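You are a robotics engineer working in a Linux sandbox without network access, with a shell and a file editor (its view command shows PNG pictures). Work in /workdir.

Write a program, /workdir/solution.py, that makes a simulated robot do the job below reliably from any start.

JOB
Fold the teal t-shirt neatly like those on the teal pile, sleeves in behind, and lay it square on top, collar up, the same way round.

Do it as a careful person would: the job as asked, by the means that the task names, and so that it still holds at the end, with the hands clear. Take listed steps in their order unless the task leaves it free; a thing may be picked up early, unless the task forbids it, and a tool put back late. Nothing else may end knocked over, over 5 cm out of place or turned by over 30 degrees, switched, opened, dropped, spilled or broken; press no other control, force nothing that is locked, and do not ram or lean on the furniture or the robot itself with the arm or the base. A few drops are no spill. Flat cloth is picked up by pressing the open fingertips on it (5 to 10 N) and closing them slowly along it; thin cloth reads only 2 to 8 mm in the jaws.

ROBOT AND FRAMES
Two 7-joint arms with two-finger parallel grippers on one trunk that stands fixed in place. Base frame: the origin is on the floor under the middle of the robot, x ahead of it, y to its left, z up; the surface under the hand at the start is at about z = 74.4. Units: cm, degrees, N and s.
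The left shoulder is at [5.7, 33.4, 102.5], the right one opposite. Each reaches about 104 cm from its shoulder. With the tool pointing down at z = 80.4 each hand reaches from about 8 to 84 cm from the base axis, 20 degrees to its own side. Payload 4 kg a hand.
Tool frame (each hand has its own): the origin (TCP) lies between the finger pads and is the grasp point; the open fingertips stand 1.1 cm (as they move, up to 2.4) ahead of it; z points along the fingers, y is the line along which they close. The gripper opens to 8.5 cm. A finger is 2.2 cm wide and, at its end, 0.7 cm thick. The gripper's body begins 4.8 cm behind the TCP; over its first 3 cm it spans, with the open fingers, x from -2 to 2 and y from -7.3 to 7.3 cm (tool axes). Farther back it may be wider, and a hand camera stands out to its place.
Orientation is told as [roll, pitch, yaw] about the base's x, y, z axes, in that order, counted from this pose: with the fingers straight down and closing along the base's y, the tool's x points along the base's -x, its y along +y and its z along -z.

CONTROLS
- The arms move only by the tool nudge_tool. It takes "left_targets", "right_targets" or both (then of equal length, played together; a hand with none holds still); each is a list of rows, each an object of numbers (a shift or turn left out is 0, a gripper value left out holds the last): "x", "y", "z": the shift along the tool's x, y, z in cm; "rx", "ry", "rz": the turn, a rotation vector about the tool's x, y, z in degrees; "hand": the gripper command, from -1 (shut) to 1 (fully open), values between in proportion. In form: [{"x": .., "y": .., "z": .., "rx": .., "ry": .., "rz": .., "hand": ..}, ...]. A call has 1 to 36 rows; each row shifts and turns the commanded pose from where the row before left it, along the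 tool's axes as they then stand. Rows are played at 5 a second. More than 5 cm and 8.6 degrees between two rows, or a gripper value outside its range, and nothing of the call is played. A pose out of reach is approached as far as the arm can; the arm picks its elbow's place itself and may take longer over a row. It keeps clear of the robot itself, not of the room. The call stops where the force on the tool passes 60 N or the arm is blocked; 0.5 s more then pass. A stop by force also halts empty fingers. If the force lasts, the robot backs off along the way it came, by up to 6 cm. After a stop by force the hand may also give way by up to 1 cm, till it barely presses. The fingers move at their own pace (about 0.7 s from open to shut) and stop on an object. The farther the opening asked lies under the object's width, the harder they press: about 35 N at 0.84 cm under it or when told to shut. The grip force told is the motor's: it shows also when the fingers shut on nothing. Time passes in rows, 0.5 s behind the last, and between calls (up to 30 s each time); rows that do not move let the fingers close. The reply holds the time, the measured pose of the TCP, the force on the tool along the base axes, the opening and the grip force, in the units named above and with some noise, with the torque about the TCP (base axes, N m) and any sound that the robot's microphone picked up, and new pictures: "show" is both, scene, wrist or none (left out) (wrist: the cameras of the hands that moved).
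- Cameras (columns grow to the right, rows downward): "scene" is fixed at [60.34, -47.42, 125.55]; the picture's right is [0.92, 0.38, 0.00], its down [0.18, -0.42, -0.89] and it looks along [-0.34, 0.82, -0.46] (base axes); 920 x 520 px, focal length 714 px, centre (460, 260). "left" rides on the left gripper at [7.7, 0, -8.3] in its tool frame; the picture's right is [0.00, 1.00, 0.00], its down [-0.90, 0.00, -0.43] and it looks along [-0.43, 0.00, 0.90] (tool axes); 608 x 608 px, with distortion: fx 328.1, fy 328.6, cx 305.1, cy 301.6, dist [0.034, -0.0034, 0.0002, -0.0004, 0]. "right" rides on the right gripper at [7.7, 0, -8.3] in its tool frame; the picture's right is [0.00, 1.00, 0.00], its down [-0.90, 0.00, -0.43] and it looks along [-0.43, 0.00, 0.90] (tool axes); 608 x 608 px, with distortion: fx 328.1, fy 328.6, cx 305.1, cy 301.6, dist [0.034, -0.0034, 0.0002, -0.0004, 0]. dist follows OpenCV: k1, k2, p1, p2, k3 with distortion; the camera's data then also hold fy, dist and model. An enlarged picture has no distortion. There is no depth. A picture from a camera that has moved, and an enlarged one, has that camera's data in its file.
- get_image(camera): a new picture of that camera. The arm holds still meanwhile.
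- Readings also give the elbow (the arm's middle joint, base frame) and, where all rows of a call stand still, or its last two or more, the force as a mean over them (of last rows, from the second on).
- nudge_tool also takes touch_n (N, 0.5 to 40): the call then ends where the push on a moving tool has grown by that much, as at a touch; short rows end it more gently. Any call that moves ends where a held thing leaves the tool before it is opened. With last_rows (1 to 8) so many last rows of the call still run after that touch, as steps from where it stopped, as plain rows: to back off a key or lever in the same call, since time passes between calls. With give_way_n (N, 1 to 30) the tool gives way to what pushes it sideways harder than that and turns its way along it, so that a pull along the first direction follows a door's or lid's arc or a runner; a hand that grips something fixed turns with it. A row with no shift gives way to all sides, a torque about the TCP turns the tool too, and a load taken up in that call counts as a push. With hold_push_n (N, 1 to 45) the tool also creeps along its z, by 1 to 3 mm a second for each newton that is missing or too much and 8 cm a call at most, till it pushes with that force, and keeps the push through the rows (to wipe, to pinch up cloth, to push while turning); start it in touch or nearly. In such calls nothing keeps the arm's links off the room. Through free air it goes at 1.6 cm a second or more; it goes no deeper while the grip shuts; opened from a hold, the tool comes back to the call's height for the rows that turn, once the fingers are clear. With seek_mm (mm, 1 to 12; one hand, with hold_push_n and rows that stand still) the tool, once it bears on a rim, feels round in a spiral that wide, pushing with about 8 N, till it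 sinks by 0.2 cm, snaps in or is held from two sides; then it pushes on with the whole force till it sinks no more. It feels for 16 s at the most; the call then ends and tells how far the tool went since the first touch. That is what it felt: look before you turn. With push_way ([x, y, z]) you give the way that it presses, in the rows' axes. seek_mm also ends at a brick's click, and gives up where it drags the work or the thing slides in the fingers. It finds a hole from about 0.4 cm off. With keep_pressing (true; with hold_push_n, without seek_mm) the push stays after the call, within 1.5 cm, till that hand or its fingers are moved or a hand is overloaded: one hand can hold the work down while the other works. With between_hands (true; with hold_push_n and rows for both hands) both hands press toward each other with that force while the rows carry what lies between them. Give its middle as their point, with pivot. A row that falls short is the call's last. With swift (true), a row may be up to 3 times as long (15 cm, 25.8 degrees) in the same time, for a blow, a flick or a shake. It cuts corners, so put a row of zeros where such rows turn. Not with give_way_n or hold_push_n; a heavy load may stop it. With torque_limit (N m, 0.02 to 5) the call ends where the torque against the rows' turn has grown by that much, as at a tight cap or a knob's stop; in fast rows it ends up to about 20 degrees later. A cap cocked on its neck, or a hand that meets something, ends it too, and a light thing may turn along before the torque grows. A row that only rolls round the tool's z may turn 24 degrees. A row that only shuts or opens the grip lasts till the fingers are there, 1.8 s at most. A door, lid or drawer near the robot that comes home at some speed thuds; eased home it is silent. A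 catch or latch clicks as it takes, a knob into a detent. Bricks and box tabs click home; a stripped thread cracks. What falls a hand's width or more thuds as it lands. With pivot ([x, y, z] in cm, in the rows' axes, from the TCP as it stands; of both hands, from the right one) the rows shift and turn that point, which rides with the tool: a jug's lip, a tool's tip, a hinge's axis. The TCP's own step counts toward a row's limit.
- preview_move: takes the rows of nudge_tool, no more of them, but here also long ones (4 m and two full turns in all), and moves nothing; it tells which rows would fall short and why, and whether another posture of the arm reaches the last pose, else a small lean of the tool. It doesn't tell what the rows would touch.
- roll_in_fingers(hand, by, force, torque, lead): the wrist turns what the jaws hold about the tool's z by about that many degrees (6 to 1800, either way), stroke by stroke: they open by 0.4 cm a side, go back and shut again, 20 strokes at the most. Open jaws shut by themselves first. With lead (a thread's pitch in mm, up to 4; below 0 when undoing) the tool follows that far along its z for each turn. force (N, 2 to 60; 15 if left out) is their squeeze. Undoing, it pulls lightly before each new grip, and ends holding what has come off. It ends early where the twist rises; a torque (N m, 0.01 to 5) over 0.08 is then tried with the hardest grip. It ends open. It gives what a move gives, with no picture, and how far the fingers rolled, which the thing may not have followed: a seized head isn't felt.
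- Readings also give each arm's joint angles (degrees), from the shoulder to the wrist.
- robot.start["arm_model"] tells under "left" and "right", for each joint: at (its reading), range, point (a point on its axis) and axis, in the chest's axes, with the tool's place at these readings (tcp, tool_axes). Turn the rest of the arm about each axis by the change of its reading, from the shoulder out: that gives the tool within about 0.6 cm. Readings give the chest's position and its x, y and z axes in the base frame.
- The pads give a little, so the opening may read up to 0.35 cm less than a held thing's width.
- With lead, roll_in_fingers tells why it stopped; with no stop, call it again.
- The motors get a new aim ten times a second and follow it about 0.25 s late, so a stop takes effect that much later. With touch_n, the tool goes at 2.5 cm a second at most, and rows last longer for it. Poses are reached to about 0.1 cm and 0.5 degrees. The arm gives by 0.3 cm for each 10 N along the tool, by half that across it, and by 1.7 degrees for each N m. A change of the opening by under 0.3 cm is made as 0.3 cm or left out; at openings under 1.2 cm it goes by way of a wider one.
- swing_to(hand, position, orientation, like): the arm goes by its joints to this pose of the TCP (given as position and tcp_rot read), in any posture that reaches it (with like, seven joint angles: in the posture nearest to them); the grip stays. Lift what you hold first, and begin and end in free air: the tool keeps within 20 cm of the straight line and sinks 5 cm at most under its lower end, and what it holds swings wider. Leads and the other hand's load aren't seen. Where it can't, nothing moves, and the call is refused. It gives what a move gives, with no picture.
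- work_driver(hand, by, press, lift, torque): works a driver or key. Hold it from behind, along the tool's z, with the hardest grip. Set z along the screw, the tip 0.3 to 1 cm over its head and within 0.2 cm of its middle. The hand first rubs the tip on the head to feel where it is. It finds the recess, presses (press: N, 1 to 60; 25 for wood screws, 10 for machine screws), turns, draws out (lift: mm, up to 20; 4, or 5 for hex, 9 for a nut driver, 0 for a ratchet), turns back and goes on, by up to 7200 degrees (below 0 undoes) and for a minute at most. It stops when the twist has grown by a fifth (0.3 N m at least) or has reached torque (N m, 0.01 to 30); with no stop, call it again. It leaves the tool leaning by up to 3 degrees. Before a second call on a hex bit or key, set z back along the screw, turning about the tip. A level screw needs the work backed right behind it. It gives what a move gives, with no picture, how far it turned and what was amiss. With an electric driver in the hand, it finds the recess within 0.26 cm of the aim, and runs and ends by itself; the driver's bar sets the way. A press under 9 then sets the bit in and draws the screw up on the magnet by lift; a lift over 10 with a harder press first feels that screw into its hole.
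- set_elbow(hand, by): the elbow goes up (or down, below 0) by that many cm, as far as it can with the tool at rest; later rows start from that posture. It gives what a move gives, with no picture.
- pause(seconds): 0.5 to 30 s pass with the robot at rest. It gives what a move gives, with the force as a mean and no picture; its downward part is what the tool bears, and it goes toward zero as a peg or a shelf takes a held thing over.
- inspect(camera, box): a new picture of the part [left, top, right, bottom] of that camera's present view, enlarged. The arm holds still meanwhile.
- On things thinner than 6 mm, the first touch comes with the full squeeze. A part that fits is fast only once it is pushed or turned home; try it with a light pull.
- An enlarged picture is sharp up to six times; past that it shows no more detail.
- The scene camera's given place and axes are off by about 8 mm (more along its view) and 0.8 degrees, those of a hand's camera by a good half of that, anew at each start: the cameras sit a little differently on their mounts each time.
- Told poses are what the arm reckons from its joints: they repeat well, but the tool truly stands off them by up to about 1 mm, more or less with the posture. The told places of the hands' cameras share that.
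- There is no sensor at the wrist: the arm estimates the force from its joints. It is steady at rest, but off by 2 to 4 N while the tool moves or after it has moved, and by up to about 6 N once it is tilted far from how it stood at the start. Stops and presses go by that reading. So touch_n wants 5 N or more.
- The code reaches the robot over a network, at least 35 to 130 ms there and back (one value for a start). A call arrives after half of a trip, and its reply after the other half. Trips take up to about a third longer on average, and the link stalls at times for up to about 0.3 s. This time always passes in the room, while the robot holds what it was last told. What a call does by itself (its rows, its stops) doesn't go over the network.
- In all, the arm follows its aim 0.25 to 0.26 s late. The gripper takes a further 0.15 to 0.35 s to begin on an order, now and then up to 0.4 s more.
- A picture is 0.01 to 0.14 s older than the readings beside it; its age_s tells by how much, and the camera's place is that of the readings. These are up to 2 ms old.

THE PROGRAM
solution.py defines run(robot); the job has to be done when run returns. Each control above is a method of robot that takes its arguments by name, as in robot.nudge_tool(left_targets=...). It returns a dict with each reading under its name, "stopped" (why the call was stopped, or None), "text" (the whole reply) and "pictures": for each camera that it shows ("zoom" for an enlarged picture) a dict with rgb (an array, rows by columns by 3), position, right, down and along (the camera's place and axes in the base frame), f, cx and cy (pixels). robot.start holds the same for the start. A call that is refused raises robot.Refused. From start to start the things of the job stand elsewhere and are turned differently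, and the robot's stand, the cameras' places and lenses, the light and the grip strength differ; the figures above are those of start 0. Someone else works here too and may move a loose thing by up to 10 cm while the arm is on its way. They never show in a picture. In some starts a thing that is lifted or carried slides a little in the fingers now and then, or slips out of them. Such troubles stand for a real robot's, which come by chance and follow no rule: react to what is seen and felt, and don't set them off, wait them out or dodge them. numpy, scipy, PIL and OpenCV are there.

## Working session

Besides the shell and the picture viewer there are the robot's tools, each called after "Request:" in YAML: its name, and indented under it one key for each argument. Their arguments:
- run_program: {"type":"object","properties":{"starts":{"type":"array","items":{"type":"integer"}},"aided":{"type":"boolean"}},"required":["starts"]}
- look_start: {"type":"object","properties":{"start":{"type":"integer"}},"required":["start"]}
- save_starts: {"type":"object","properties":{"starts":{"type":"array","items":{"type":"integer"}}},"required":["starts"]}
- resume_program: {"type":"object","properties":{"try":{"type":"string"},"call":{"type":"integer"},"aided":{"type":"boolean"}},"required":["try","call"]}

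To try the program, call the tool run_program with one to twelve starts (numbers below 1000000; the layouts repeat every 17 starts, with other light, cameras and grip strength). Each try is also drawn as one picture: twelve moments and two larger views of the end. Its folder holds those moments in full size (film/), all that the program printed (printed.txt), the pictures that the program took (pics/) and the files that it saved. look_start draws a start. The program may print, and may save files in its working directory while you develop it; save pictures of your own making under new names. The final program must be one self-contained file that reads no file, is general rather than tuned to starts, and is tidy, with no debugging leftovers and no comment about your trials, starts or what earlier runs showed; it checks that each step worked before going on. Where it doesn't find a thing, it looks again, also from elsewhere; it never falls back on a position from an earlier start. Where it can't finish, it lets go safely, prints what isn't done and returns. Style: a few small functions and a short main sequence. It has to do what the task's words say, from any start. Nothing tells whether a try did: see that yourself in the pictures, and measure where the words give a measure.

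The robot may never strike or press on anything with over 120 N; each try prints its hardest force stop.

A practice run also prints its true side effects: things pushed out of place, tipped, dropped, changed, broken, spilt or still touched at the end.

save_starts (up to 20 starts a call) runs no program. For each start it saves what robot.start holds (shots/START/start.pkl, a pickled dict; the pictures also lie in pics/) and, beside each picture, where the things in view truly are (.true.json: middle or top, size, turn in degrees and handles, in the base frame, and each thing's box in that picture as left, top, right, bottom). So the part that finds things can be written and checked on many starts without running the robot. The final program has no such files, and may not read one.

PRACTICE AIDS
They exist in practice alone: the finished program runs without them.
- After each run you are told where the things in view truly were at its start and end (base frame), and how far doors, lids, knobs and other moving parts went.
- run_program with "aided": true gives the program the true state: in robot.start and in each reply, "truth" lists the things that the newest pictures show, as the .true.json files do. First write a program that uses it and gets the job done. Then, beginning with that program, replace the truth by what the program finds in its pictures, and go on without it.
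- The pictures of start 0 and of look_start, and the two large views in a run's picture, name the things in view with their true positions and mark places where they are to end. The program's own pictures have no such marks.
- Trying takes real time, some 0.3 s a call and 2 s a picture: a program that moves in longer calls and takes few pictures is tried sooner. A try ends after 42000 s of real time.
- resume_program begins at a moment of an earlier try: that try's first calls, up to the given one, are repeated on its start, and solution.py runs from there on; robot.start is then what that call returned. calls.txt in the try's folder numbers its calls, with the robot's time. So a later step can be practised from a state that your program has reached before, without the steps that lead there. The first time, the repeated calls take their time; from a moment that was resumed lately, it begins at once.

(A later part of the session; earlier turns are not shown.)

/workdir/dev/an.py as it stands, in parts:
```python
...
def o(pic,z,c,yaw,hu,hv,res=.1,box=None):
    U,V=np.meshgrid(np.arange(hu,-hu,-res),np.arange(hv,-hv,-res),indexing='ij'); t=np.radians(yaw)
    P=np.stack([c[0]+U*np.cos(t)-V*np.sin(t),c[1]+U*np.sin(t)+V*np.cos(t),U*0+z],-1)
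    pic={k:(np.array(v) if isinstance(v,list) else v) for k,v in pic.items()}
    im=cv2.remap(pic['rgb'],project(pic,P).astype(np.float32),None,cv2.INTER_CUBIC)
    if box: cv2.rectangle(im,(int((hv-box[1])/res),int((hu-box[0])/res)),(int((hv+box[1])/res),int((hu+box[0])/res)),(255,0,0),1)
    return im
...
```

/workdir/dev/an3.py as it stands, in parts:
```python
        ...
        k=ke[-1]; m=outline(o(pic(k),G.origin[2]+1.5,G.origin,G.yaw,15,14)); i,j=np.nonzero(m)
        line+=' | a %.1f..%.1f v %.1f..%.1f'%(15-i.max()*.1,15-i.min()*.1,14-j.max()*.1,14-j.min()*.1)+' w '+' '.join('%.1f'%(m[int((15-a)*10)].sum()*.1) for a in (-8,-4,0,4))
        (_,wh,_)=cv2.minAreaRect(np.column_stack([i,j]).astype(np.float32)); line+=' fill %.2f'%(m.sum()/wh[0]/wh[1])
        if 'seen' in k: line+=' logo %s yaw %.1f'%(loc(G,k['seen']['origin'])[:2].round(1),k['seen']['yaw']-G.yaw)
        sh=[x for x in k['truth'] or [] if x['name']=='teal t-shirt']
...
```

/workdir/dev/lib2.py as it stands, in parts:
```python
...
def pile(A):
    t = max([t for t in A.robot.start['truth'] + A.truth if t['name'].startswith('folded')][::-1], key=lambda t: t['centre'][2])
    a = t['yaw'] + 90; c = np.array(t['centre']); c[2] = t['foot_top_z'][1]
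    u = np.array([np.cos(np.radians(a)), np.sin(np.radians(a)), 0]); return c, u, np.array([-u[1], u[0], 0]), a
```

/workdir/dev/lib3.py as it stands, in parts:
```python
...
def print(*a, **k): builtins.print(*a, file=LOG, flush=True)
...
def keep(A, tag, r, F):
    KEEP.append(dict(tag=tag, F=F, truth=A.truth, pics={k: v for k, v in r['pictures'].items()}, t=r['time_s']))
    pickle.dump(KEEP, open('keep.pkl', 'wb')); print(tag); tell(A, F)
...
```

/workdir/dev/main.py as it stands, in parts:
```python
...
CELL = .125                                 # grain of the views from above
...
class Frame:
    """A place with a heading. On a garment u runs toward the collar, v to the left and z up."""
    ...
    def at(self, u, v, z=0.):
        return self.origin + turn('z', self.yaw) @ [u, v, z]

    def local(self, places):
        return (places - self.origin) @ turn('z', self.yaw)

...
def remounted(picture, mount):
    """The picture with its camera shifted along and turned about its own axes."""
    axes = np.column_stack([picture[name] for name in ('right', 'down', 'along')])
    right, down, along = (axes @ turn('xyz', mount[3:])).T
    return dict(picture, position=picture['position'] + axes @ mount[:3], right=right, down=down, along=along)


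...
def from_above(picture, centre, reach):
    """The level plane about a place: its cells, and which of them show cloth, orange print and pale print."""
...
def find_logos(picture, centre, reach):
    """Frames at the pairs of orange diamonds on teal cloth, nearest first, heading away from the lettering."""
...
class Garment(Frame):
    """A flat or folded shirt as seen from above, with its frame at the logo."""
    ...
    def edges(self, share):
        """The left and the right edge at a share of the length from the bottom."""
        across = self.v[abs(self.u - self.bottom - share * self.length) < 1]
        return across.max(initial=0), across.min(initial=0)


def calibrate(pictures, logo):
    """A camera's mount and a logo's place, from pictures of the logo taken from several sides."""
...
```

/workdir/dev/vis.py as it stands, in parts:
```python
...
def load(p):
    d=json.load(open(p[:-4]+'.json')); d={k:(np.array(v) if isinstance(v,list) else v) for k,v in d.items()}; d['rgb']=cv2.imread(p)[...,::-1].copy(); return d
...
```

View /workdir/pics/m.png

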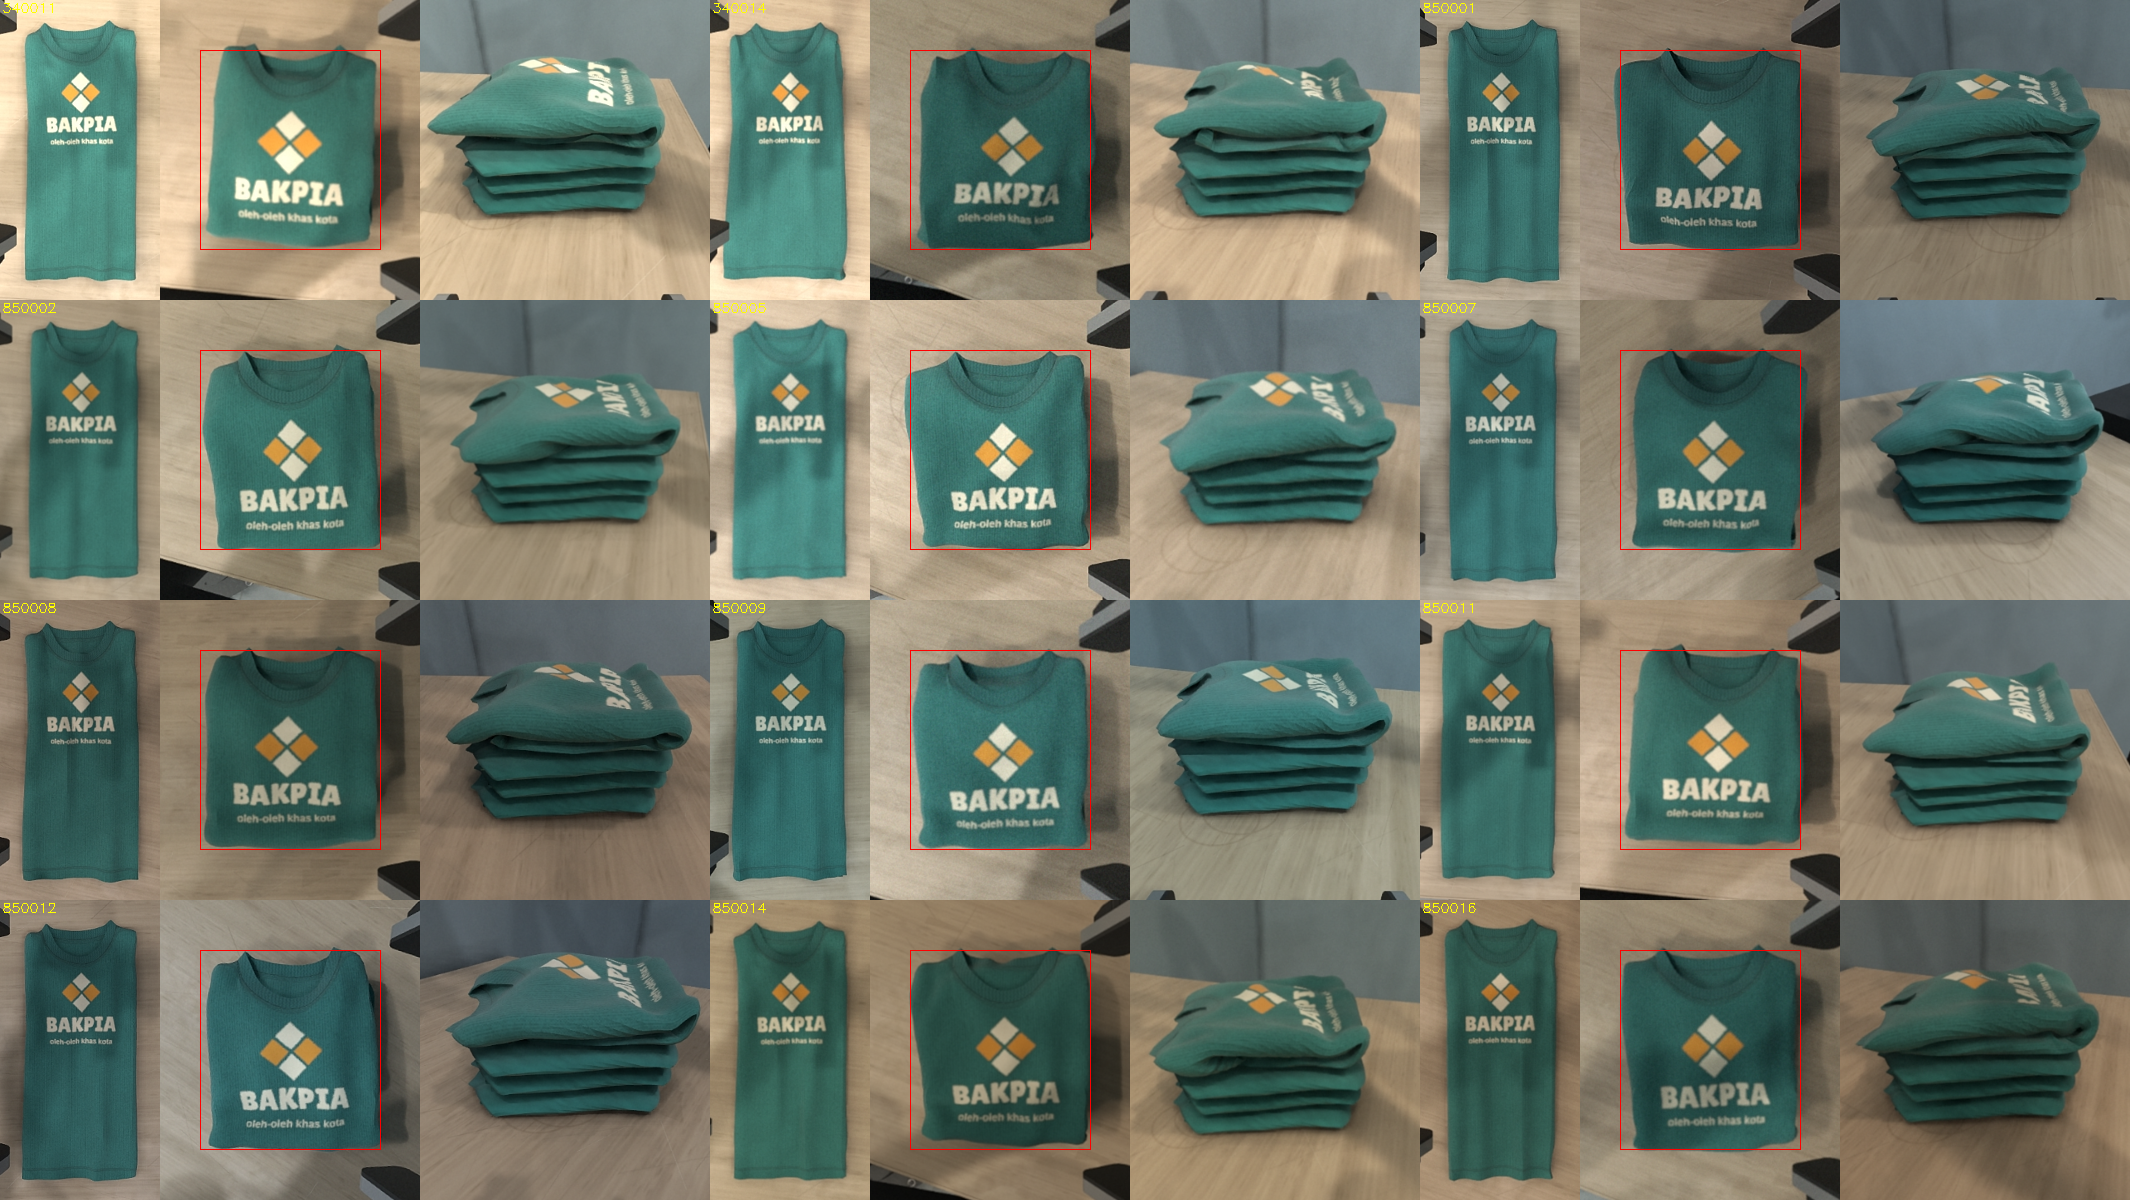

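```bash
cd /workdir && ls runs | tail -3 && diff dev/main_017.py dev/main.py; grep "follow_pile\|lay_on_pile>go" runs/022_start850014/log.txt | cut -c1-220; cat > /tmp/fp.py <<'E'
import pickle,sys,numpy as np,cv2
ims=[]
for r in ('022_start850014','022_start850016'):
    k=pickle.load(open(f'runs/{r}/keep.pkl','rb'))
    ims+=[cv2.resize(list(e['pics'].values())[0]['rgb'],(320,320)) for e in k['keep'] if 'follow_pile' in e['tag']]
cv2.imwrite('pics/fp.png',np.hstack(ims)[:,:,::-1])
E
python3 /tmp/fp.py
```

```text
022_start850012
022_start850014
022_start850016
36,37c36,37
< INSET = 3.     # from the strip's edges to the pinches
< SPLAY = 13.    # the hands lean further apart while they carry, which keeps the hanging sides in
---
> INSET = 3.5    # from the strip's edges to the pinches
> SPLAY = 15.    # the hands lean further apart while they carry, which keeps the hanging sides in
389c389
<         half -= .15   # a taut fold would spring the sides open
---
>         half -= .4   # a taut fold would spring the sides open
422c422
<                      self.over_pile(half + .35, BITE / 2 - .6, 1.6, splay=0), step=1.5, twist=5)
---
>                      self.over_pile(half + .6, BITE / 2 - .6, 1.6, splay=0), step=1.5, twist=5)
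lay_on_pile>follow_pile>go               t=134.1 l [48.93, -39.67, 101.5] [-0.5, 59.9, 99.7] F[0.6, 0.4, -0.8] w0.48 g35 | r [50.53, -50.72, 101.87] [5.5, 45.0, -82.1] F[-1.0, -2.0, -3.9] w0.61 g26 | 
lay_on_pile>go                           t=139.8 l [29.81, -43.34, 83.08] [0.2, 45.4, 100.6] F[2.7, -0.3, -0.3] w0.48 g35 | r [31.83, -54.23, 83.19] [0.3, 29.9, -79.6] F[2.2, 0.6, -0.2] w0.61 g25 | 
```

View /workdir/pics/fp.png

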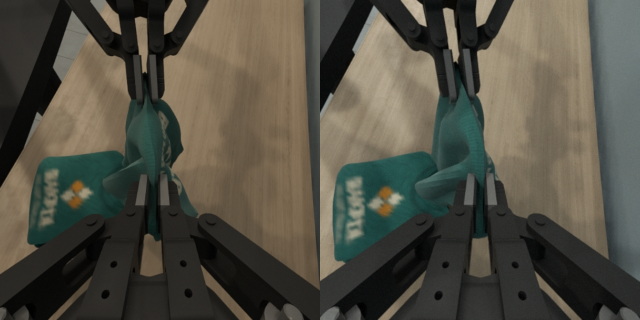

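```bash
cd /workdir && head -12 runs/022_start850014/log.txt | cut -c1-170; cat > /tmp/fp.py <<'E'
import pickle,sys,numpy as np,cv2,glob
rows=[]
for pat in sys.argv[1:]:
    ims=[]
    for r in sorted(glob.glob(f'runs/{pat}*'))[:10]:
        k=pickle.load(open(f'{r}/keep.pkl','rb'))
        im=[list(e['pics'].values())[0]['rgb'][130:470,170:410] for e in k['keep'] if 'follow_pile' in e['tag']][0]
        im=cv2.resize(np.clip(im*(110/im.mean()),0,255).astype(np.uint8),(150,212)); cv2.putText(im,r[-6:],(2,12),0,.4,(255,255,0)); ims.append(im)
    rows.append(np.hstack(ims))
cv2.imwrite('pics/fp.png',np.vstack(rows)[:,:,::-1])
E
python3 /tmp/fp.py 016 017 022
```

```text
find_things>get_ready                    t=3.5 l [47.98, 28.0, 100.0] [-0.1, 0.3, 0.0] F[-0.4, -2.7, -0.3] w8.51 g0 | r [46.7, -36.42, 96.66] [0.0, -0.1, 0.0] F[-0.3, 0.0
find_things>get_ready                    t=17.8 l [47.98, 28.02, 100.0] [0.1, 0.3, 0.0] F[0.4, -0.7, -0.9] w8.51 g0 | r [47.99, -28.03, 100.0] [0.0, 0.0, -0.1] F[-1.3, 1.
find_things>search>go_to_look>go         t=20.6 l [50.01, 13.37, 105.62] [-0.5, 25.7, 89.9] F[1.2, 0.3, -1.0] w8.51 g0 | r [50.01, -46.37, 105.62] [0.0, 25.8, -89.9] F[-0
find_things>search>go_to_look            t=21.6 l [50.01, 13.37, 105.63] [-0.5, 25.7, 89.9] F[0.3, 0.2, -2.0] w8.51 g0 | r [50.01, -46.33, 105.62] [0.0, 25.6, -89.7] F[-0
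find_things>search>go_to_look>go         t=23.2 l [42.92, 23.35, 105.64] [-0.2, 25.4, 89.8] F[0.5, -0.6, -0.5] w8.51 g0 | r [43.04, -33.38, 105.56] [0.2, 25.3, -90.2] F[-
find_things>search>go_to_look            t=24.3 l [42.95, 23.38, 105.62] [0.0, 25.3, 89.8] F[-0.1, -1.1, -1.3] w8.51 g0 | r [43.03, -33.39, 105.57] [0.0, 25.5, -90.2] F[-
find_things>go_to_look>go                t=27.7 l [55.02, -5.43, 95.49] [0.0, -6.4, 0.2] F[0.0, -0.3, -0.4] w8.51 g0 | r [28.25, -47.87, 95.42] [-0.2, -6.7, 0.0] F[0.1, 1
find_things>go_to_look                   t=28.7 l [55.03, -5.42, 95.45] [0.0, -6.4, 0.2] F[0.3, 0.2, -0.9] w8.51 g0 | r [28.3, -47.84, 95.44] [-0.3, -6.6, -0.1] F[-0.7, 2
find_things>go_to_look>go                t=30.2 l [56.95, 6.69, 96.18] [-0.3, -0.3, 0.1] F[0.3, -0.8, -1.5] w8.51 g0 | r [30.07, -59.84, 96.08] [0.3, -0.4, 0.0] F[1.0, 1.
find_things>go_to_look                   t=31.2 l [56.94, 6.65, 96.13] [-0.2, -0.3, 0.1] F[0.1, -1.0, -1.6] w8.51 g0 | r [30.08, -59.83, 96.1] [0.2, -0.5, 0.0] F[1.3, 1.5
find_things>go_to_look>go                t=34.6 l [62.25, 7.16, 92.41] [0.1, 55.4, 90.0] F[0.7, 0.3, -1.1] w8.51 g0 | r [35.62, -60.38, 92.37] [-0.7, 55.6, -90.6] F[-2.0,
find_things>go_to_look                   t=35.6 l [62.25, 7.15, 92.41] [-0.1, 55.3, 89.8] F[0.8, 0.6, -1.4] w8.51 g0 | r [35.61, -60.38, 92.38] [-0.6, 55.5, -90.4] F[-1.8
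```

View /workdir/pics/fp.png

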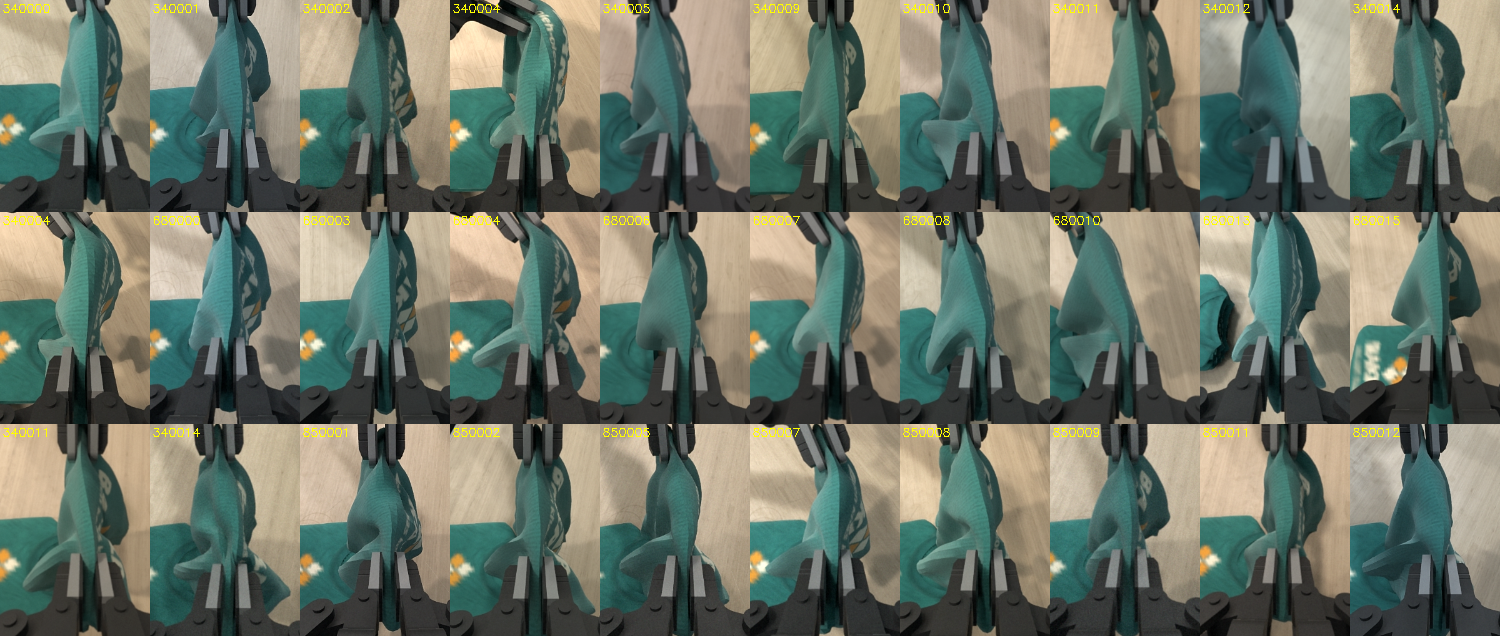

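```bash
cd /workdir && cat > /tmp/s.py <<'E'
import pickle,sys,numpy as np,cv2,glob
sys.path.insert(0,'dev')
from main import *
k=pickle.load(open('runs/022_start850014/keep.pkl','rb'))
ims=[]
for e,aim in zip(k['keep'][:4],([50,10,77.4],[50,-43,77.4],[43,20,77.4],[43,-30,77.4])):
    p=list(e['pics'].values())[0]; aim=np.array(aim)
    places,cloth,orange,pale=from_above(p,aim,36)
    groups,count=ndimage.label(ndimage.maximum_filter(orange,12))
    for g in range(1,count+1):
        c=places[orange&(groups==g)]
        if len(c)<10: continue
        l=places[pale]-c.mean(0); l=l[np.linalg.norm(l,axis=1)<11]
        s=np.linalg.eigvalsh(np.cov(c[:,:2].T)); print(list(e['pics']),c.mean(0).round(1),'area %.1f ratio %.1f letter %.1f'%(len(c)*CELL**2,s[1]/s[0],len(l)/len(c)))
    print('  ->',[(g.origin.round(1),round(g.length,1)) for g in (Garment(p,l) for l in find_logos(p,aim,36))])
    ims.append(cv2.resize(p['rgb'],(400,400)))
cv2.imwrite('pics/fp.png',np.hstack(ims)[:,:,::-1])
E
python3 /tmp/s.py
```

```text
['left'] [63.  -6.5 77.4] area 5.7 ratio 9.4 letter 6.6
  -> [(array([63. , -6.5, 77.4]), np.float64(35.4))]
['right'] [ 61.5 -13.1  77.4] area 5.7 ratio 9.6 letter 3.1
  -> [(array([ 61.5, -13.1,  77.4]), np.float64(35.6))]
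['left'] [62.3 -5.4 77.4] area 5.6 ratio 9.7 letter 6.8
  -> [(array([62.3, -5.4, 77.4]), np.float64(35.6))]
['right'] [ 35.5 -47.8  77.4] area 7.3 ratio 10.4 letter 5.8
['right'] [ 60.7 -11.8  77.4] area 5.8 ratio 9.4 letter 6.5
  -> [(array([ 35.5, -47.8,  77.4]), np.float64(19.4)), (array([ 60.7, -11.8,  77.4]), np.float64(35.3))]
```

View /workdir/pics/fp.png

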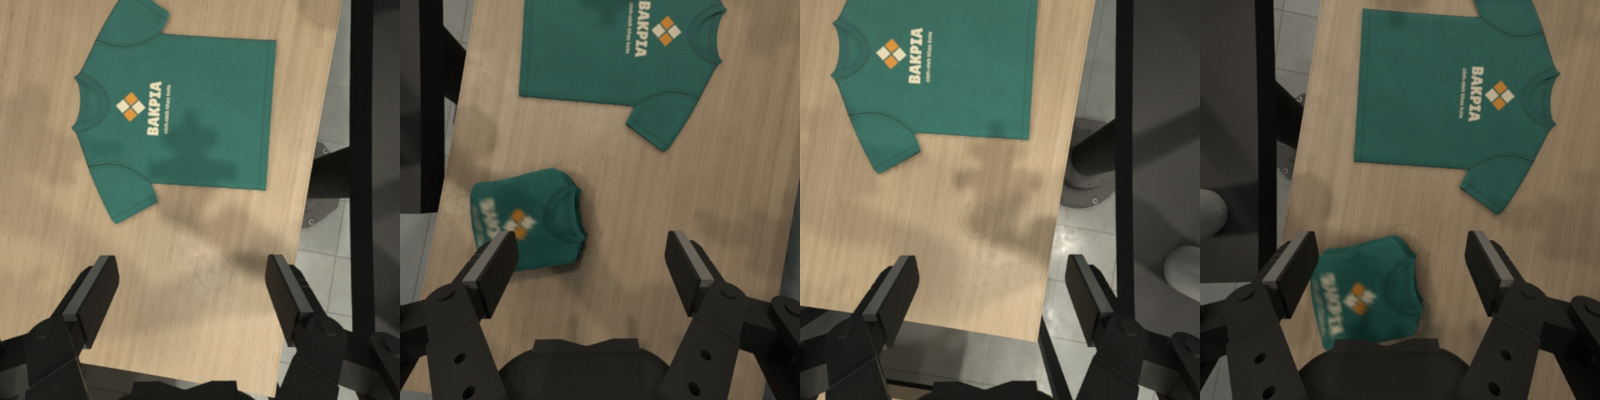

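```bash
cd /workdir && python3 - <<'E'
s=open('dev/main.py').read()
for a,b in (("INSET = 3.5    # from the strip's edges to the pinches\n","INSET = 3.1    # from the strip's edges to the pinches\nSLACK = .35    # each hand comes this much inward, as a taut fold would spring the sides open\n"),
            ("SPLAY = 15.","SPLAY = 13."),("half -= .4   # a taut fold would spring the sides open","half -= SLACK"),("half + .6,","half + SLACK + .2,")):
    assert a in s,a; s=s.replace(a,b)
open('dev/main.py','w').write(s)
E
cp dev/main.py solution.py && python3 dev/dry.py 2>&1 | tail -1; python3 -m pyflakes solution.py 2>&1 | head; awk 'length>120' solution.py; wc -l solution.py; cat dev/vis.py | head -20; ls runs/022_start850001/pics | head -70 | tr '\n' ' '
```

```text
The shirt lies folded on the pile.
python3.13: No module named pyflakes
463 solution.py
import json,cv2,numpy as np
def load(p):
    d=json.load(open(p[:-4]+'.json')); d={k:(np.array(v) if isinstance(v,list) else v) for k,v in d.items()}; d['rgb']=cv2.imread(p)[...,::-1].copy(); return d
def project(pic,P):
    d=np.asarray(P,float)-pic['position']; z=d@pic['along']; x=d@pic['right']/z; y=d@pic['down']/z
    if 'dist' in pic:
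        k1,k2,p1,p2,k3=pic['dist']; r=x*x+y*y; g=1+k1*r+k2*r*r+k3*r**3
        x,y=x*g+2*p1*x*y+p2*(r+2*x*x),y*g+p1*(r+2*y*y)+2*p2*x*y
        x=np.where(r>3,1e3,x)
    x=np.where(z<1,1e3,x)
    return np.stack([pic['f']*x+pic['cx'],pic.get('fy',pic['f'])*y+pic['cy']],-1)
def ortho(pic,z,c,half=30,res=.1,yaw=0,grid=5):
    a=np.arange(half,-half,-res); U,V=np.meshgrid(a,a,indexing='ij'); t=np.radians(yaw)
    P=np.stack([c[0]+U*np.cos(t)-V*np.sin(t),c[1]+U*np.sin(t)+V*np.cos(t),U*0+z],-1)
    im=cv2.remap(pic['rgb'],project(pic,P).astype(np.float32),None,cv2.INTER_LINEAR)
    if grid:
        o=im.copy()
        for g in np.arange(-100,100,grid):
            k=int(round((half-g)/res)); cv2.line(o,(k,0),(k,9999),(255,255,0),1); cv2.line(o,(0,k),(9999,k),(255,255,0),1)
            cv2.putText(im,str(g),(k,12),0,.4,(255,0,0)); cv2.putText(im,str(g),(0,k),0,.4,(255,0,0))
000_left.json 000_left.png 000_right.json 000_right.png 000_scene.json 000_scene.png 006_left.json 006_left.png 007_right.json 007_right.png 011_left.json 011_left.png 012_right.json 012_right.png 015_left.json 015_left.png 016_right.json 016_right.png 020_left.json 020_left.png 021_right.json 021_right.png 024_left.json 024_left.png 025_right.json 025_right.png 029_left.json 029_left.png 030_right.json 030_right.png 033_right.json 033_right.png 037_left.json 037_left.png 040_left.json 040_left.png 041_right.json 041_right.png 053_left.json 053_left.png 056_right.json 056_right.png 060_left.json 060_left.png 063_left.json 063_left.png 064_right.json 064_right.png 076_left.json 076_left.png 079_right.json 079_right.png 083_left.json 083_left.png 085_left.json 085_left.png 086_right.json 086_right.png 093_right.json 093_right.png 100_right.json 100_right.png 104_left.json 104_left.png 
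```

Request:
run_program:
  starts: [935000,935001,935002,935003,935004,935005,935006,935007,935008]

```text
start 935000: the program ran to its end; ended at 146 s after 82 calls; force stops 0; side effects: none; picture: runs/023_start935000/film.png
truly, at the start (base frame, cm): teal t-shirt middle [52.0, 16.7, 73.9], its own corners (two of the hem, then the upper outer ends) [[31.3, 31.4, 73.8], [31.8, 1.2, 73.9], [62.5, -6.2, 73.9], [61.7, 39.9, 73.9]], the middle of its top edge [70.0, 17.0, 73.8], 100% lying open; folded teal t-shirt middle [52.4, -32.5, 78.7], turned -103.0 degrees; folded teal t-shirt middle [51.9, -33.3, 76.7], turned -102.0 degrees; folded teal t-shirt middle [52.5, -32.8, 74.6], turned -104.0 degrees
truly, at the end (base frame, cm): teal t-shirt middle [51.7, -32.6, 81.2], its own corners (two of the hem, then the upper outer ends) [[59.2, -31.7, 80.8], [58.2, -36.4, 81.4], [56.8, -30.3, 81.9], [55.2, -34.8, 81.5]], the middle of its top edge [61.3, -35.1, 79.9], 28% lying open; folded teal t-shirt middle [52.4, -32.5, 78.7], turned -103.0 degrees; folded teal t-shirt middle [51.9, -33.3, 76.7], turned -102.0 degrees; folded teal t-shirt middle [52.5, -32.8, 74.6], turned -104.0 degrees
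The shirt lies folded on the pile.

start 935001: the program ran to its end; ended at 128 s after 82 calls; force stops 0; side effects: none; picture: runs/023_start935001/film.png
truly, at the start (base frame, cm): teal t-shirt middle [50.8, 3.5, 74.5], its own corners (two of the hem, then the upper outer ends) [[30.2, 18.5, 74.4], [30.4, -11.6, 74.5], [61.0, -19.5, 74.6], [60.8, 26.6, 74.6]], the middle of its top edge [68.8, 3.6, 74.4], 100% lying open; folded teal t-shirt middle [49.8, -38.8, 79.3], turned -83.0 degrees; folded teal t-shirt middle [49.8, -39.2, 77.3], turned -82.0 degrees; folded teal t-shirt middle [50.3, -38.5, 75.3], turned -84.0 degrees
truly, at the end (base frame, cm): teal t-shirt middle [49.5, -39.1, 82.0], its own corners (two of the hem, then the upper outer ends) [[55.7, -34.6, 82.7], [57.5, -42.3, 81.1], [55.3, -39.2, 82.3], [54.2, -38.7, 81.1]], the middle of its top edge [59.3, -37.5, 80.5], 28% lying open; folded teal t-shirt middle [49.8, -38.8, 79.3], turned -83.0 degrees; folded teal t-shirt middle [49.8, -39.2, 77.3], turned -82.0 degrees; folded teal t-shirt middle [50.3, -38.5, 75.3], turned -84.0 degrees
The shirt lies folded on the pile.

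start 935002: the program ran to its end; ended at 134 s after 82 calls; force stops 0; side effects: none; picture: runs/023_start935002/film.png
truly, at the start (base frame, cm): teal t-shirt middle [51.3, 14.0, 74.9], its own corners (two of the hem, then the upper outer ends) [[29.0, 26.1, 74.9], [33.1, -3.7, 75.0], [64.5, -7.4, 75.0], [58.2, 38.2, 75.0]], the middle of its top edge [69.2, 16.5, 74.9], 100% lying open; folded teal t-shirt middle [39.8, -28.4, 79.8], turned -74.0 degrees; folded teal t-shirt middle [40.2, -28.0, 75.7], turned -75.0 degrees
truly, at the end (base frame, cm): teal t-shirt middle [39.1, -29.4, 82.2], its own corners (two of the hem, then the upper outer ends) [[44.6, -23.1, 82.0], [47.6, -29.6, 82.1], [44.5, -27.6, 83.4], [42.8, -26.8, 81.8]], the middle of its top edge [48.9, -26.9, 81.0], 31% lying open; folded teal t-shirt middle [40.2, -28.0, 75.7], turned -75.0 degrees
The shirt lies folded on the pile.

start 935003: the program ran to its end; ended at 117 s after 82 calls; force stops 0; side effects: none; picture: runs/023_start935003/film.png
truly, at the start (base frame, cm): teal t-shirt middle [52.8, 5.6, 74.0], its own corners (two of the hem, then the upper outer ends) [[32.6, 21.1, 73.9], [32.0, -9.0, 74.0], [62.4, -17.6, 74.0], [63.4, 28.4, 74.0]], the middle of its top edge [70.8, 5.2, 73.9], 100% lying open; folded teal t-shirt middle [38.7, -40.7, 78.8], turned -96.0 degrees; folded teal t-shirt middle [38.6, -41.4, 76.8], turned -95.0 degrees; folded teal t-shirt middle [39.1, -40.9, 74.7], turned -97.0 degrees
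truly, at the end (base frame, cm): teal t-shirt middle [38.4, -40.8, 81.4], its own corners (two of the hem, then the upper outer ends) [[47.9, -37.3, 80.3], [43.9, -43.0, 81.5], [43.1, -38.2, 81.5], [40.8, -43.1, 81.1]], the middle of its top edge [48.3, -41.7, 80.0], 28% lying open; folded teal t-shirt middle [38.7, -40.7, 78.8], turned -96.0 degrees; folded teal t-shirt middle [39.1, -40.9, 74.7], turned -97.0 degrees
The shirt lies folded on the pile.

start 935004: the program ran to its end; ended at 157 s after 82 calls; force stops 0; side effects: none; picture: runs/023_start935004/film.png
truly, at the start (base frame, cm): teal t-shirt middle [51.9, -9.6, 73.8], its own corners (two of the hem, then the upper outer ends) [[30.7, 4.4, 73.8], [32.2, -25.7, 73.8], [63.2, -32.1, 73.9], [60.8, 13.9, 73.9]], the middle of its top edge [69.9, -8.7, 73.7], 100% lying open; folded teal t-shirt middle [44.8, -51.5, 78.7], turned -116.0 degrees; folded teal t-shirt middle [44.0, -52.2, 76.6], turned -114.0 degrees; folded teal t-shirt middle [44.8, -51.8, 74.6], turned -117.0 degrees
truly, at the end (base frame, cm): teal t-shirt middle [43.7, -51.0, 81.3], its own corners (two of the hem, then the upper outer ends) [[50.7, -51.5, 82.2], [48.0, -54.3, 80.9], [48.9, -53.6, 82.3], [46.8, -52.3, 80.7]], the middle of its top edge [52.9, -55.2, 79.8], 28% lying open; folded teal t-shirt middle [44.8, -51.5, 78.7], turned -116.0 degrees; folded teal t-shirt middle [44.0, -52.1, 76.6], turned -114.0 degrees; folded teal t-shirt middle [44.8, -51.8, 74.6], turned -117.0 degrees
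The shirt lies folded on the pile.

start 935005: the program ran to its end; ended at 127 s after 82 calls; force stops 0; side effects: none; picture: runs/023_start935005/film.png
truly, at the start (base frame, cm): teal t-shirt middle [52.2, 3.7, 73.6], its own corners (two of the hem, then the upper outer ends) [[29.6, 15.3, 73.5], [34.3, -14.4, 73.6], [65.8, -17.4, 73.7], [58.5, 28.0, 73.7]], the middle of its top edge [70.0, 6.5, 73.5], 100% lying open; folded teal t-shirt middle [46.4, -42.4, 78.4], turned -69.0 degrees; folded teal t-shirt middle [46.5, -42.8, 76.4], turned -68.0 degrees; folded teal t-shirt middle [46.8, -41.9, 74.4], turned -71.0 degrees
truly, at the end (base frame, cm): teal t-shirt middle [45.4, -43.2, 81.2], its own corners (two of the hem, then the upper outer ends) [[49.3, -35.7, 79.9], [53.2, -43.3, 80.5], [50.7, -40.5, 81.3], [48.4, -40.6, 79.9]], the middle of its top edge [55.0, -40.6, 79.6], 29% lying open; folded teal t-shirt middle [46.4, -42.4, 78.4], turned -69.0 degrees
The shirt lies folded on the pile.

start 935006: the program ran to its end; ended at 134 s after 82 calls; force stops 0; side effects: none; picture: runs/023_start935006/film.png
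truly, at the start (base frame, cm): teal t-shirt middle [53.7, 4.9, 75.0], its own corners (two of the hem, then the upper outer ends) [[35.9, 23.0, 75.0], [31.1, -6.7, 75.0], [60.0, -19.5, 75.1], [67.3, 26.0, 75.1]], the middle of its top edge [71.5, 2.0, 74.9], 100% lying open; folded teal t-shirt middle [44.8, -43.7, 79.9], turned -84.0 degrees; folded teal t-shirt middle [44.7, -44.0, 77.8], turned -83.0 degrees; folded teal t-shirt middle [45.2, -43.4, 75.8], turned -85.0 degrees
truly, at the end (base frame, cm): teal t-shirt middle [44.1, -44.4, 82.3], its own corners (two of the hem, then the upper outer ends) [[50.9, -39.5, 81.8], [52.4, -47.5, 82.1], [49.1, -41.5, 83.5], [48.7, -43.5, 81.9]], the middle of its top edge [54.1, -42.9, 81.0], 29% lying open
The shirt lies folded on the pile.

start 935007: the program ran to its end; ended at 135 s after 82 calls; force stops 0; side effects: none; picture: runs/023_start935007/film.png
truly, at the start (base frame, cm): teal t-shirt middle [51.3, 8.4, 73.9], its own corners (two of the hem, then the upper outer ends) [[31.0, 23.7, 73.9], [30.6, -6.4, 74.0], [61.1, -14.8, 74.0], [61.7, 31.3, 74.0]], the middle of its top edge [69.3, 8.1, 73.9], 100% lying open; folded teal t-shirt middle [43.4, -35.9, 78.8], turned -127.0 degrees; folded teal t-shirt middle [42.3, -36.1, 76.7], turned -126.0 degrees; folded teal t-shirt middle [43.1, -35.8, 74.7], turned -129.0 degrees
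truly, at the end (base frame, cm): teal t-shirt middle [42.8, -36.1, 81.2], its own corners (two of the hem, then the upper outer ends) [[49.9, -38.7, 81.8], [46.6, -42.8, 80.3], [48.6, -37.8, 81.9], [46.2, -39.2, 81.2]], the middle of its top edge [51.4, -41.3, 79.9], 29% lying open; folded teal t-shirt middle [43.4, -35.8, 78.8], turned -127.0 degrees; folded teal t-shirt middle [42.3, -36.1, 76.7], turned -126.0 degrees; folded teal t-shirt middle [43.1, -35.8, 74.7], turned -129.0 degrees
The shirt lies folded on the pile.

start 935008: the program ran to its end; ended at 129 s after 82 calls; force stops 0; side effects: none; picture: runs/023_start935008/film.png
truly, at the start (base frame, cm): teal t-shirt middle [51.9, 2.6, 73.7], its own corners (two of the hem, then the upper outer ends) [[27.5, 9.8, 73.6], [37.7, -18.5, 73.7], [69.2, -15.6, 73.7], [53.5, 27.7, 73.7]], the middle of its top edge [68.8, 8.8, 73.6], 100% lying open; folded teal t-shirt middle [59.0, -36.4, 78.5], turned -82.0 degrees; folded teal t-shirt middle [59.1, -37.1, 76.5], turned -81.0 degrees; folded teal t-shirt middle [59.6, -36.4, 74.4], turned -83.0 degrees
truly, at the end (base frame, cm): teal t-shirt middle [58.0, -37.3, 81.2], its own corners (two of the hem, then the upper outer ends) [[64.2, -32.7, 80.3], [64.6, -39.1, 81.9], [63.7, -36.3, 81.1], [62.1, -35.0, 80.5]], the middle of its top edge [67.9, -35.9, 79.7], 27% lying open; folded teal t-shirt middle [59.1, -37.1, 76.5], turned -81.0 degrees; folded teal t-shirt middle [59.6, -36.4, 74.4], turned -83.0 degrees
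The shirt lies folded on the pile.
```

```bash
cd /workdir && cat > dev/an4.py <<'E'
# judges tries of the plain program from their pics folder
import sys,glob; sys.path.insert(0,'dev')
from vis import load
from an import o
from main import *
def outline(im):
    r,g,b=[im[...,i].astype(float) for i in range(3)]; m=ndimage.binary_fill_holes(ndimage.binary_opening((g-r)>.1*(g+r+10))); l=ndimage.label(m)[0]; return l==l[l.shape[0]//2,l.shape[1]//2]
tiles=[]
for d in sys.argv[3:]:
    P=[load(f) for f in sorted(glob.glob(d+'/pics/*_right.png'))][1:]
    i=next(i for i,p in enumerate(P) if p['along'][2]>-.95)
    p=P[i+4]; c=p['position']+36*p['along']; mount,logo=calibrate(P[i:i+5],find_logos(p,c,12)[0])
    p=remounted(P[i+5],mount); pile=Garment(p,find_logos(p,logo.origin,12)[0]); G=Frame(pile.at(1.35,.23,.3),pile.yaw-.4)
    e=remounted(P[-1],mount); m=outline(o(e,G.origin[2]+1.5,G.origin,G.yaw,15,14)); a,b=np.nonzero(m)
    top=Garment(e,find_logos(e,pile.at(0,0,2),12)[0])
    print(d[-6:],'pile',G.origin.round(1),round(G.yaw-90,1),'| a %.1f..%.1f v %.1f..%.1f'%(15-a.max()*.1,15-a.min()*.1,14-b.max()*.1,14-b.min()*.1),'w',*['%.1f'%(m[int((15-k)*10)].sum()*.1) for k in (-8,-4,0,4)],'logo',G.local(top.origin)[:2].round(1),'yaw %.1f'%(top.yaw-G.yaw))
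    im=o(e,G.origin[2]+1.5,G.origin,G.yaw,15,13,.1,(9.95,9)).copy(); cv2.putText(im,d[-6:],(2,12),0,.45,(255,255,0)); tiles.append(im)
n=int(sys.argv[2]); tiles+=[tiles[0]*0]*(-len(tiles)%n)
cv2.imwrite(sys.argv[1],np.vstack([np.hstack(tiles[i:i+n]) for i in range(0,len(tiles),n)])[...,::-1])
E
python3 dev/an4.py /tmp/t.png 3 runs/022_start850001
```

```text
850001 pile [ 49.9 -38.9  79.4] -82.9 | a -10.0..10.1 v -9.1..9.6 w 16.9 17.2 18.1 18.5 logo [-0.1 -0.2] yaw 1.2
```

```bash
cd /workdir && cmp solution.py dev/main.py && python3 dev/an4.py pics/m.png 5 runs/023*
```

```text
935000 pile [ 52.5 -32.5  79.7] -102.8 | a -9.7..10.1 v -8.9..8.4 w 16.7 16.6 17.0 17.2 logo [-0.  -0.2] yaw -1.0
935001 pile [ 49.8 -38.9  80.4] -82.9 | a -9.2..10.3 v -9.0..9.1 w 17.2 17.2 17.6 18.0 logo [0.7 0.4] yaw 2.1
935002 pile [ 39.8 -28.4  80.9] -73.9 | a -10.3..10.0 v -10.6..8.7 w 18.1 18.0 18.9 18.8 logo [-0.1 -1.1] yaw -1.2
935003 pile [ 38.8 -40.7  79.9] -96.0 | a -9.4..10.3 v -8.9..8.6 w 16.7 16.8 17.0 17.4 logo [ 0.4 -0. ] yaw 1.1
935004 pile [ 44.8 -51.6  79.7] -115.5 | a -10.1..10.1 v -8.7..9.6 w 16.9 17.3 17.7 17.8 logo [0.2 0.2] yaw 1.1
935005 pile [ 46.5 -42.4  79.6] -70.7 | a -10.5..10.1 v -9.6..9.0 w 17.8 17.3 17.5 16.4 logo [ 0.1 -0.6] yaw 3.6
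935006 pile [ 44.8 -43.7  80.9] -84.0 | a -10.2..10.2 v -9.8..7.8 w 17.0 17.1 17.2 17.6 logo [ 0.2 -1. ] yaw 1.6
935007 pile [ 43.3 -35.9  79.9] -127.2 | a -9.8..10.6 v -9.6..8.1 w 16.3 16.4 17.2 17.6 logo [0.2 0.1] yaw 0.2
935008 pile [ 58.9 -36.6  79.6] -82.2 | a -10.0..9.8 v -9.7..8.1 w 16.1 16.8 17.3 17.7 logo [-0.1 -0.1] yaw -1.3
```

View /workdir/pics/m.png

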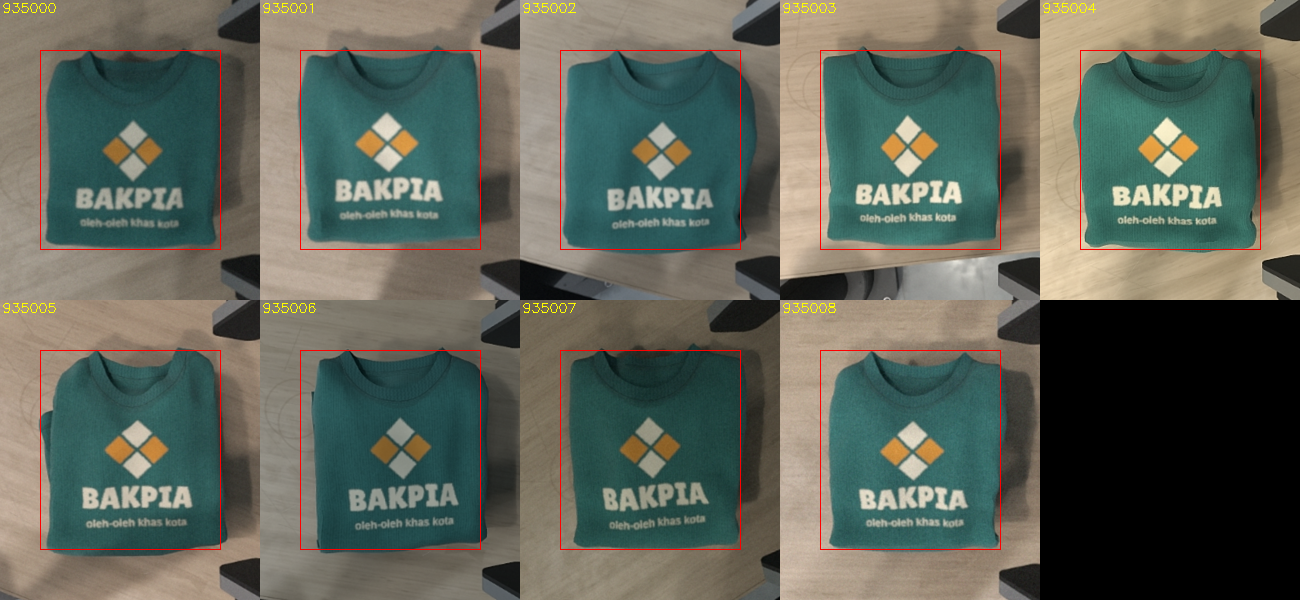

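```bash
cd /workdir && cat > dev/an5.py <<'E'
import sys,glob; sys.path.insert(0,'dev')
from vis import load
from an import o
from main import *
rows=[]
for d in sys.argv[2:]:
    F=sorted(glob.glob(d+'/pics/*_left.png'))[1:]; P=[load(f) for f in F]
    i=next(i for i,p in enumerate(P) if p['along'][2]>-.95)
    p=P[i+4]; mount,logo=calibrate(P[i:i+5],find_logos(p,p['position']+36*p['along'],12)[0]); t=[]; line=d[-6:]
    tops=[remounted(p,mount) for p in P[i+5:] if p['along'][2]<-.99]
    for p,z in ((tops[1],.8),(tops[-1],.8)):
        g=Garment(p,find_logos(p,logo.origin+[0,0,z],25)[0]); t.append(o(p,g.origin[2],g.at(-8.7,0),g.yaw,22.5,13,.15)[:300])
        line+=' | L %s R %s'%tuple(' '.join('%.1f'%abs(g.edges(k)[j]) for k in (.05,.25,.48,.7,.88)) for j in (0,1))
    print(line)
    R=sorted(glob.glob(d+'/pics/*_right.png')); t.append(cv2.resize(load(R[-2])['rgb'][130:470,150:450],(265,300)))
    t.append(cv2.resize(load(R[-1])['rgb'][140:500,125:485],(300,300)))
    t.append(cv2.resize(cv2.imread(sorted(glob.glob(d+'/film/*'))[-1])[...,::-1],(530,300)))
    rows.append(np.hstack(t))
cv2.imwrite(sys.argv[1],np.vstack(rows[:2])[...,::-1])
E
python3 dev/an5.py pics/m.png runs/023_start93500{2,5,0,1,3,4,6,7,8}
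```

```text
935002 | L 8.2 7.9 7.9 7.9 7.9 R 14.7 14.7 14.6 22.4 17.1 | L 10.0 10.1 9.9 9.5 9.9 R 8.6 8.6 8.6 8.6 8.6
935005 | L 7.1 7.3 7.4 7.3 7.3 R 14.5 14.5 14.5 22.3 17.3 | L 8.7 9.1 8.9 8.5 8.8 R 8.5 8.4 8.6 8.5 8.4
935000 | L 7.4 7.7 7.7 7.4 7.4 R 14.6 14.7 14.6 22.4 17.1 | L 8.9 8.7 8.3 8.1 8.4 R 8.8 8.7 8.5 8.5 8.4
935001 | L 7.1 7.4 7.4 7.1 7.3 R 14.7 14.7 14.6 22.4 17.4 | L 8.2 8.4 8.1 8.3 8.2 R 8.7 8.8 8.9 8.8 8.8
935003 | L 7.1 7.3 7.4 7.3 7.3 R 15.1 15.1 14.9 22.6 17.3 | L 8.5 8.2 7.9 7.9 8.1 R 8.8 9.0 9.0 8.9 8.9
935004 | L 7.4 7.5 7.4 7.4 7.0 R 14.8 14.8 14.7 22.3 17.4 | L 8.4 8.5 8.3 8.2 8.3 R 8.2 8.3 8.4 8.4 8.2
935006 | L 7.5 7.6 7.6 7.2 7.1 R 14.9 14.8 14.7 22.4 17.2 | L 9.0 9.1 8.9 8.6 8.5 R 8.6 8.4 8.4 8.6 8.4
935007 | L 7.4 7.7 7.6 7.4 7.4 R 14.7 14.7 14.7 22.4 17.2 | L 8.3 8.0 7.8 7.9 8.1 R 8.3 8.4 8.3 8.4 8.3
935008 | L 7.4 7.6 7.6 7.2 7.1 R 15.2 15.0 14.9 22.3 17.6 | L 8.6 8.7 8.3 8.2 8.4 R 8.5 8.6 8.6 8.6 8.5
```

View /workdir/pics/m.png

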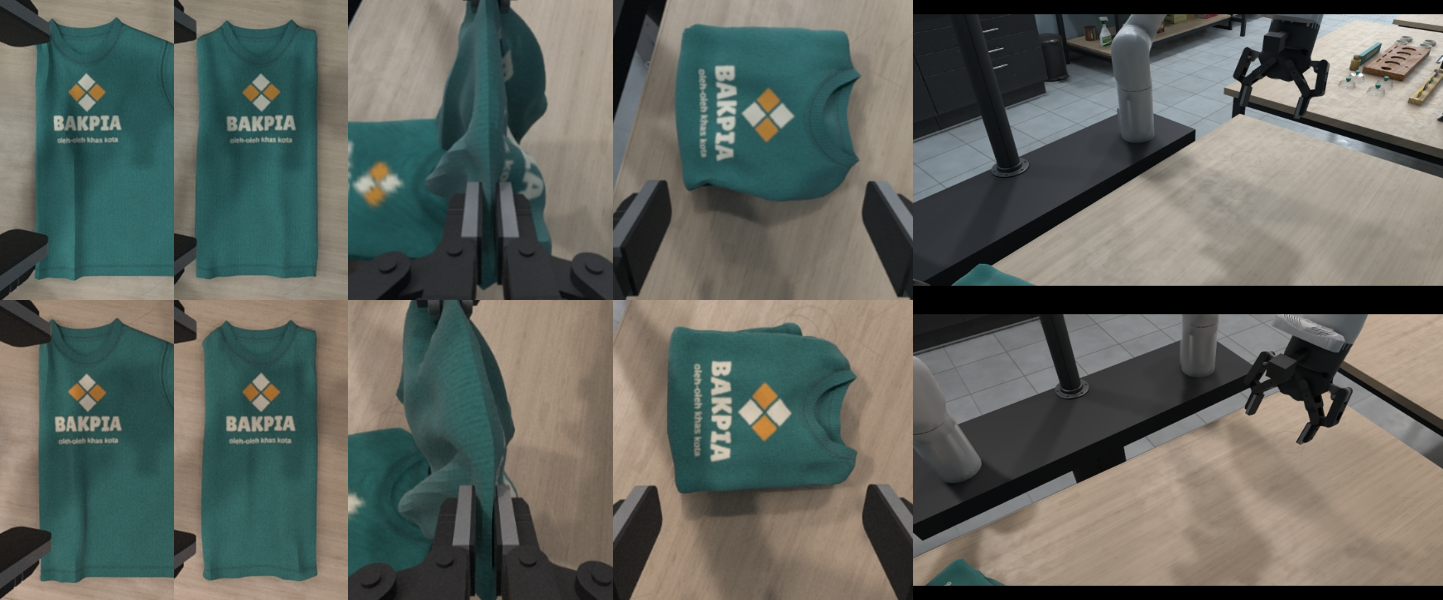

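```bash
cd /workdir && cp dev/main.py dev/main_023.py && python3 - <<'E'
s=open('dev/main.py').read()
for a,b in (("INSET = 3.1    #","INSET = 3.     #"),("SLACK = .35    #","SLACK = .2     #"),("half + SLACK + .2,","half + 2 * SLACK,")):
    assert a in s,a; s=s.replace(a,b)
open('dev/main.py','w').write(s)
E
cp dev/main.py solution.py && python3 dev/dry.py 2>&1 | tail -1; diff dev/main_017.py solution.py
```

```text
The shirt lies folded on the pile.
36a37
> SLACK = .2     # each hand comes this much inward, as a taut fold would spring the sides open
389c390
<         half -= .15   # a taut fold would spring the sides open
---
>         half -= SLACK
422c423
<                      self.over_pile(half + .35, BITE / 2 - .6, 1.6, splay=0), step=1.5, twist=5)
---
>                      self.over_pile(half + 2 * SLACK, BITE / 2 - .6, 1.6, splay=0), step=1.5, twist=5)
```

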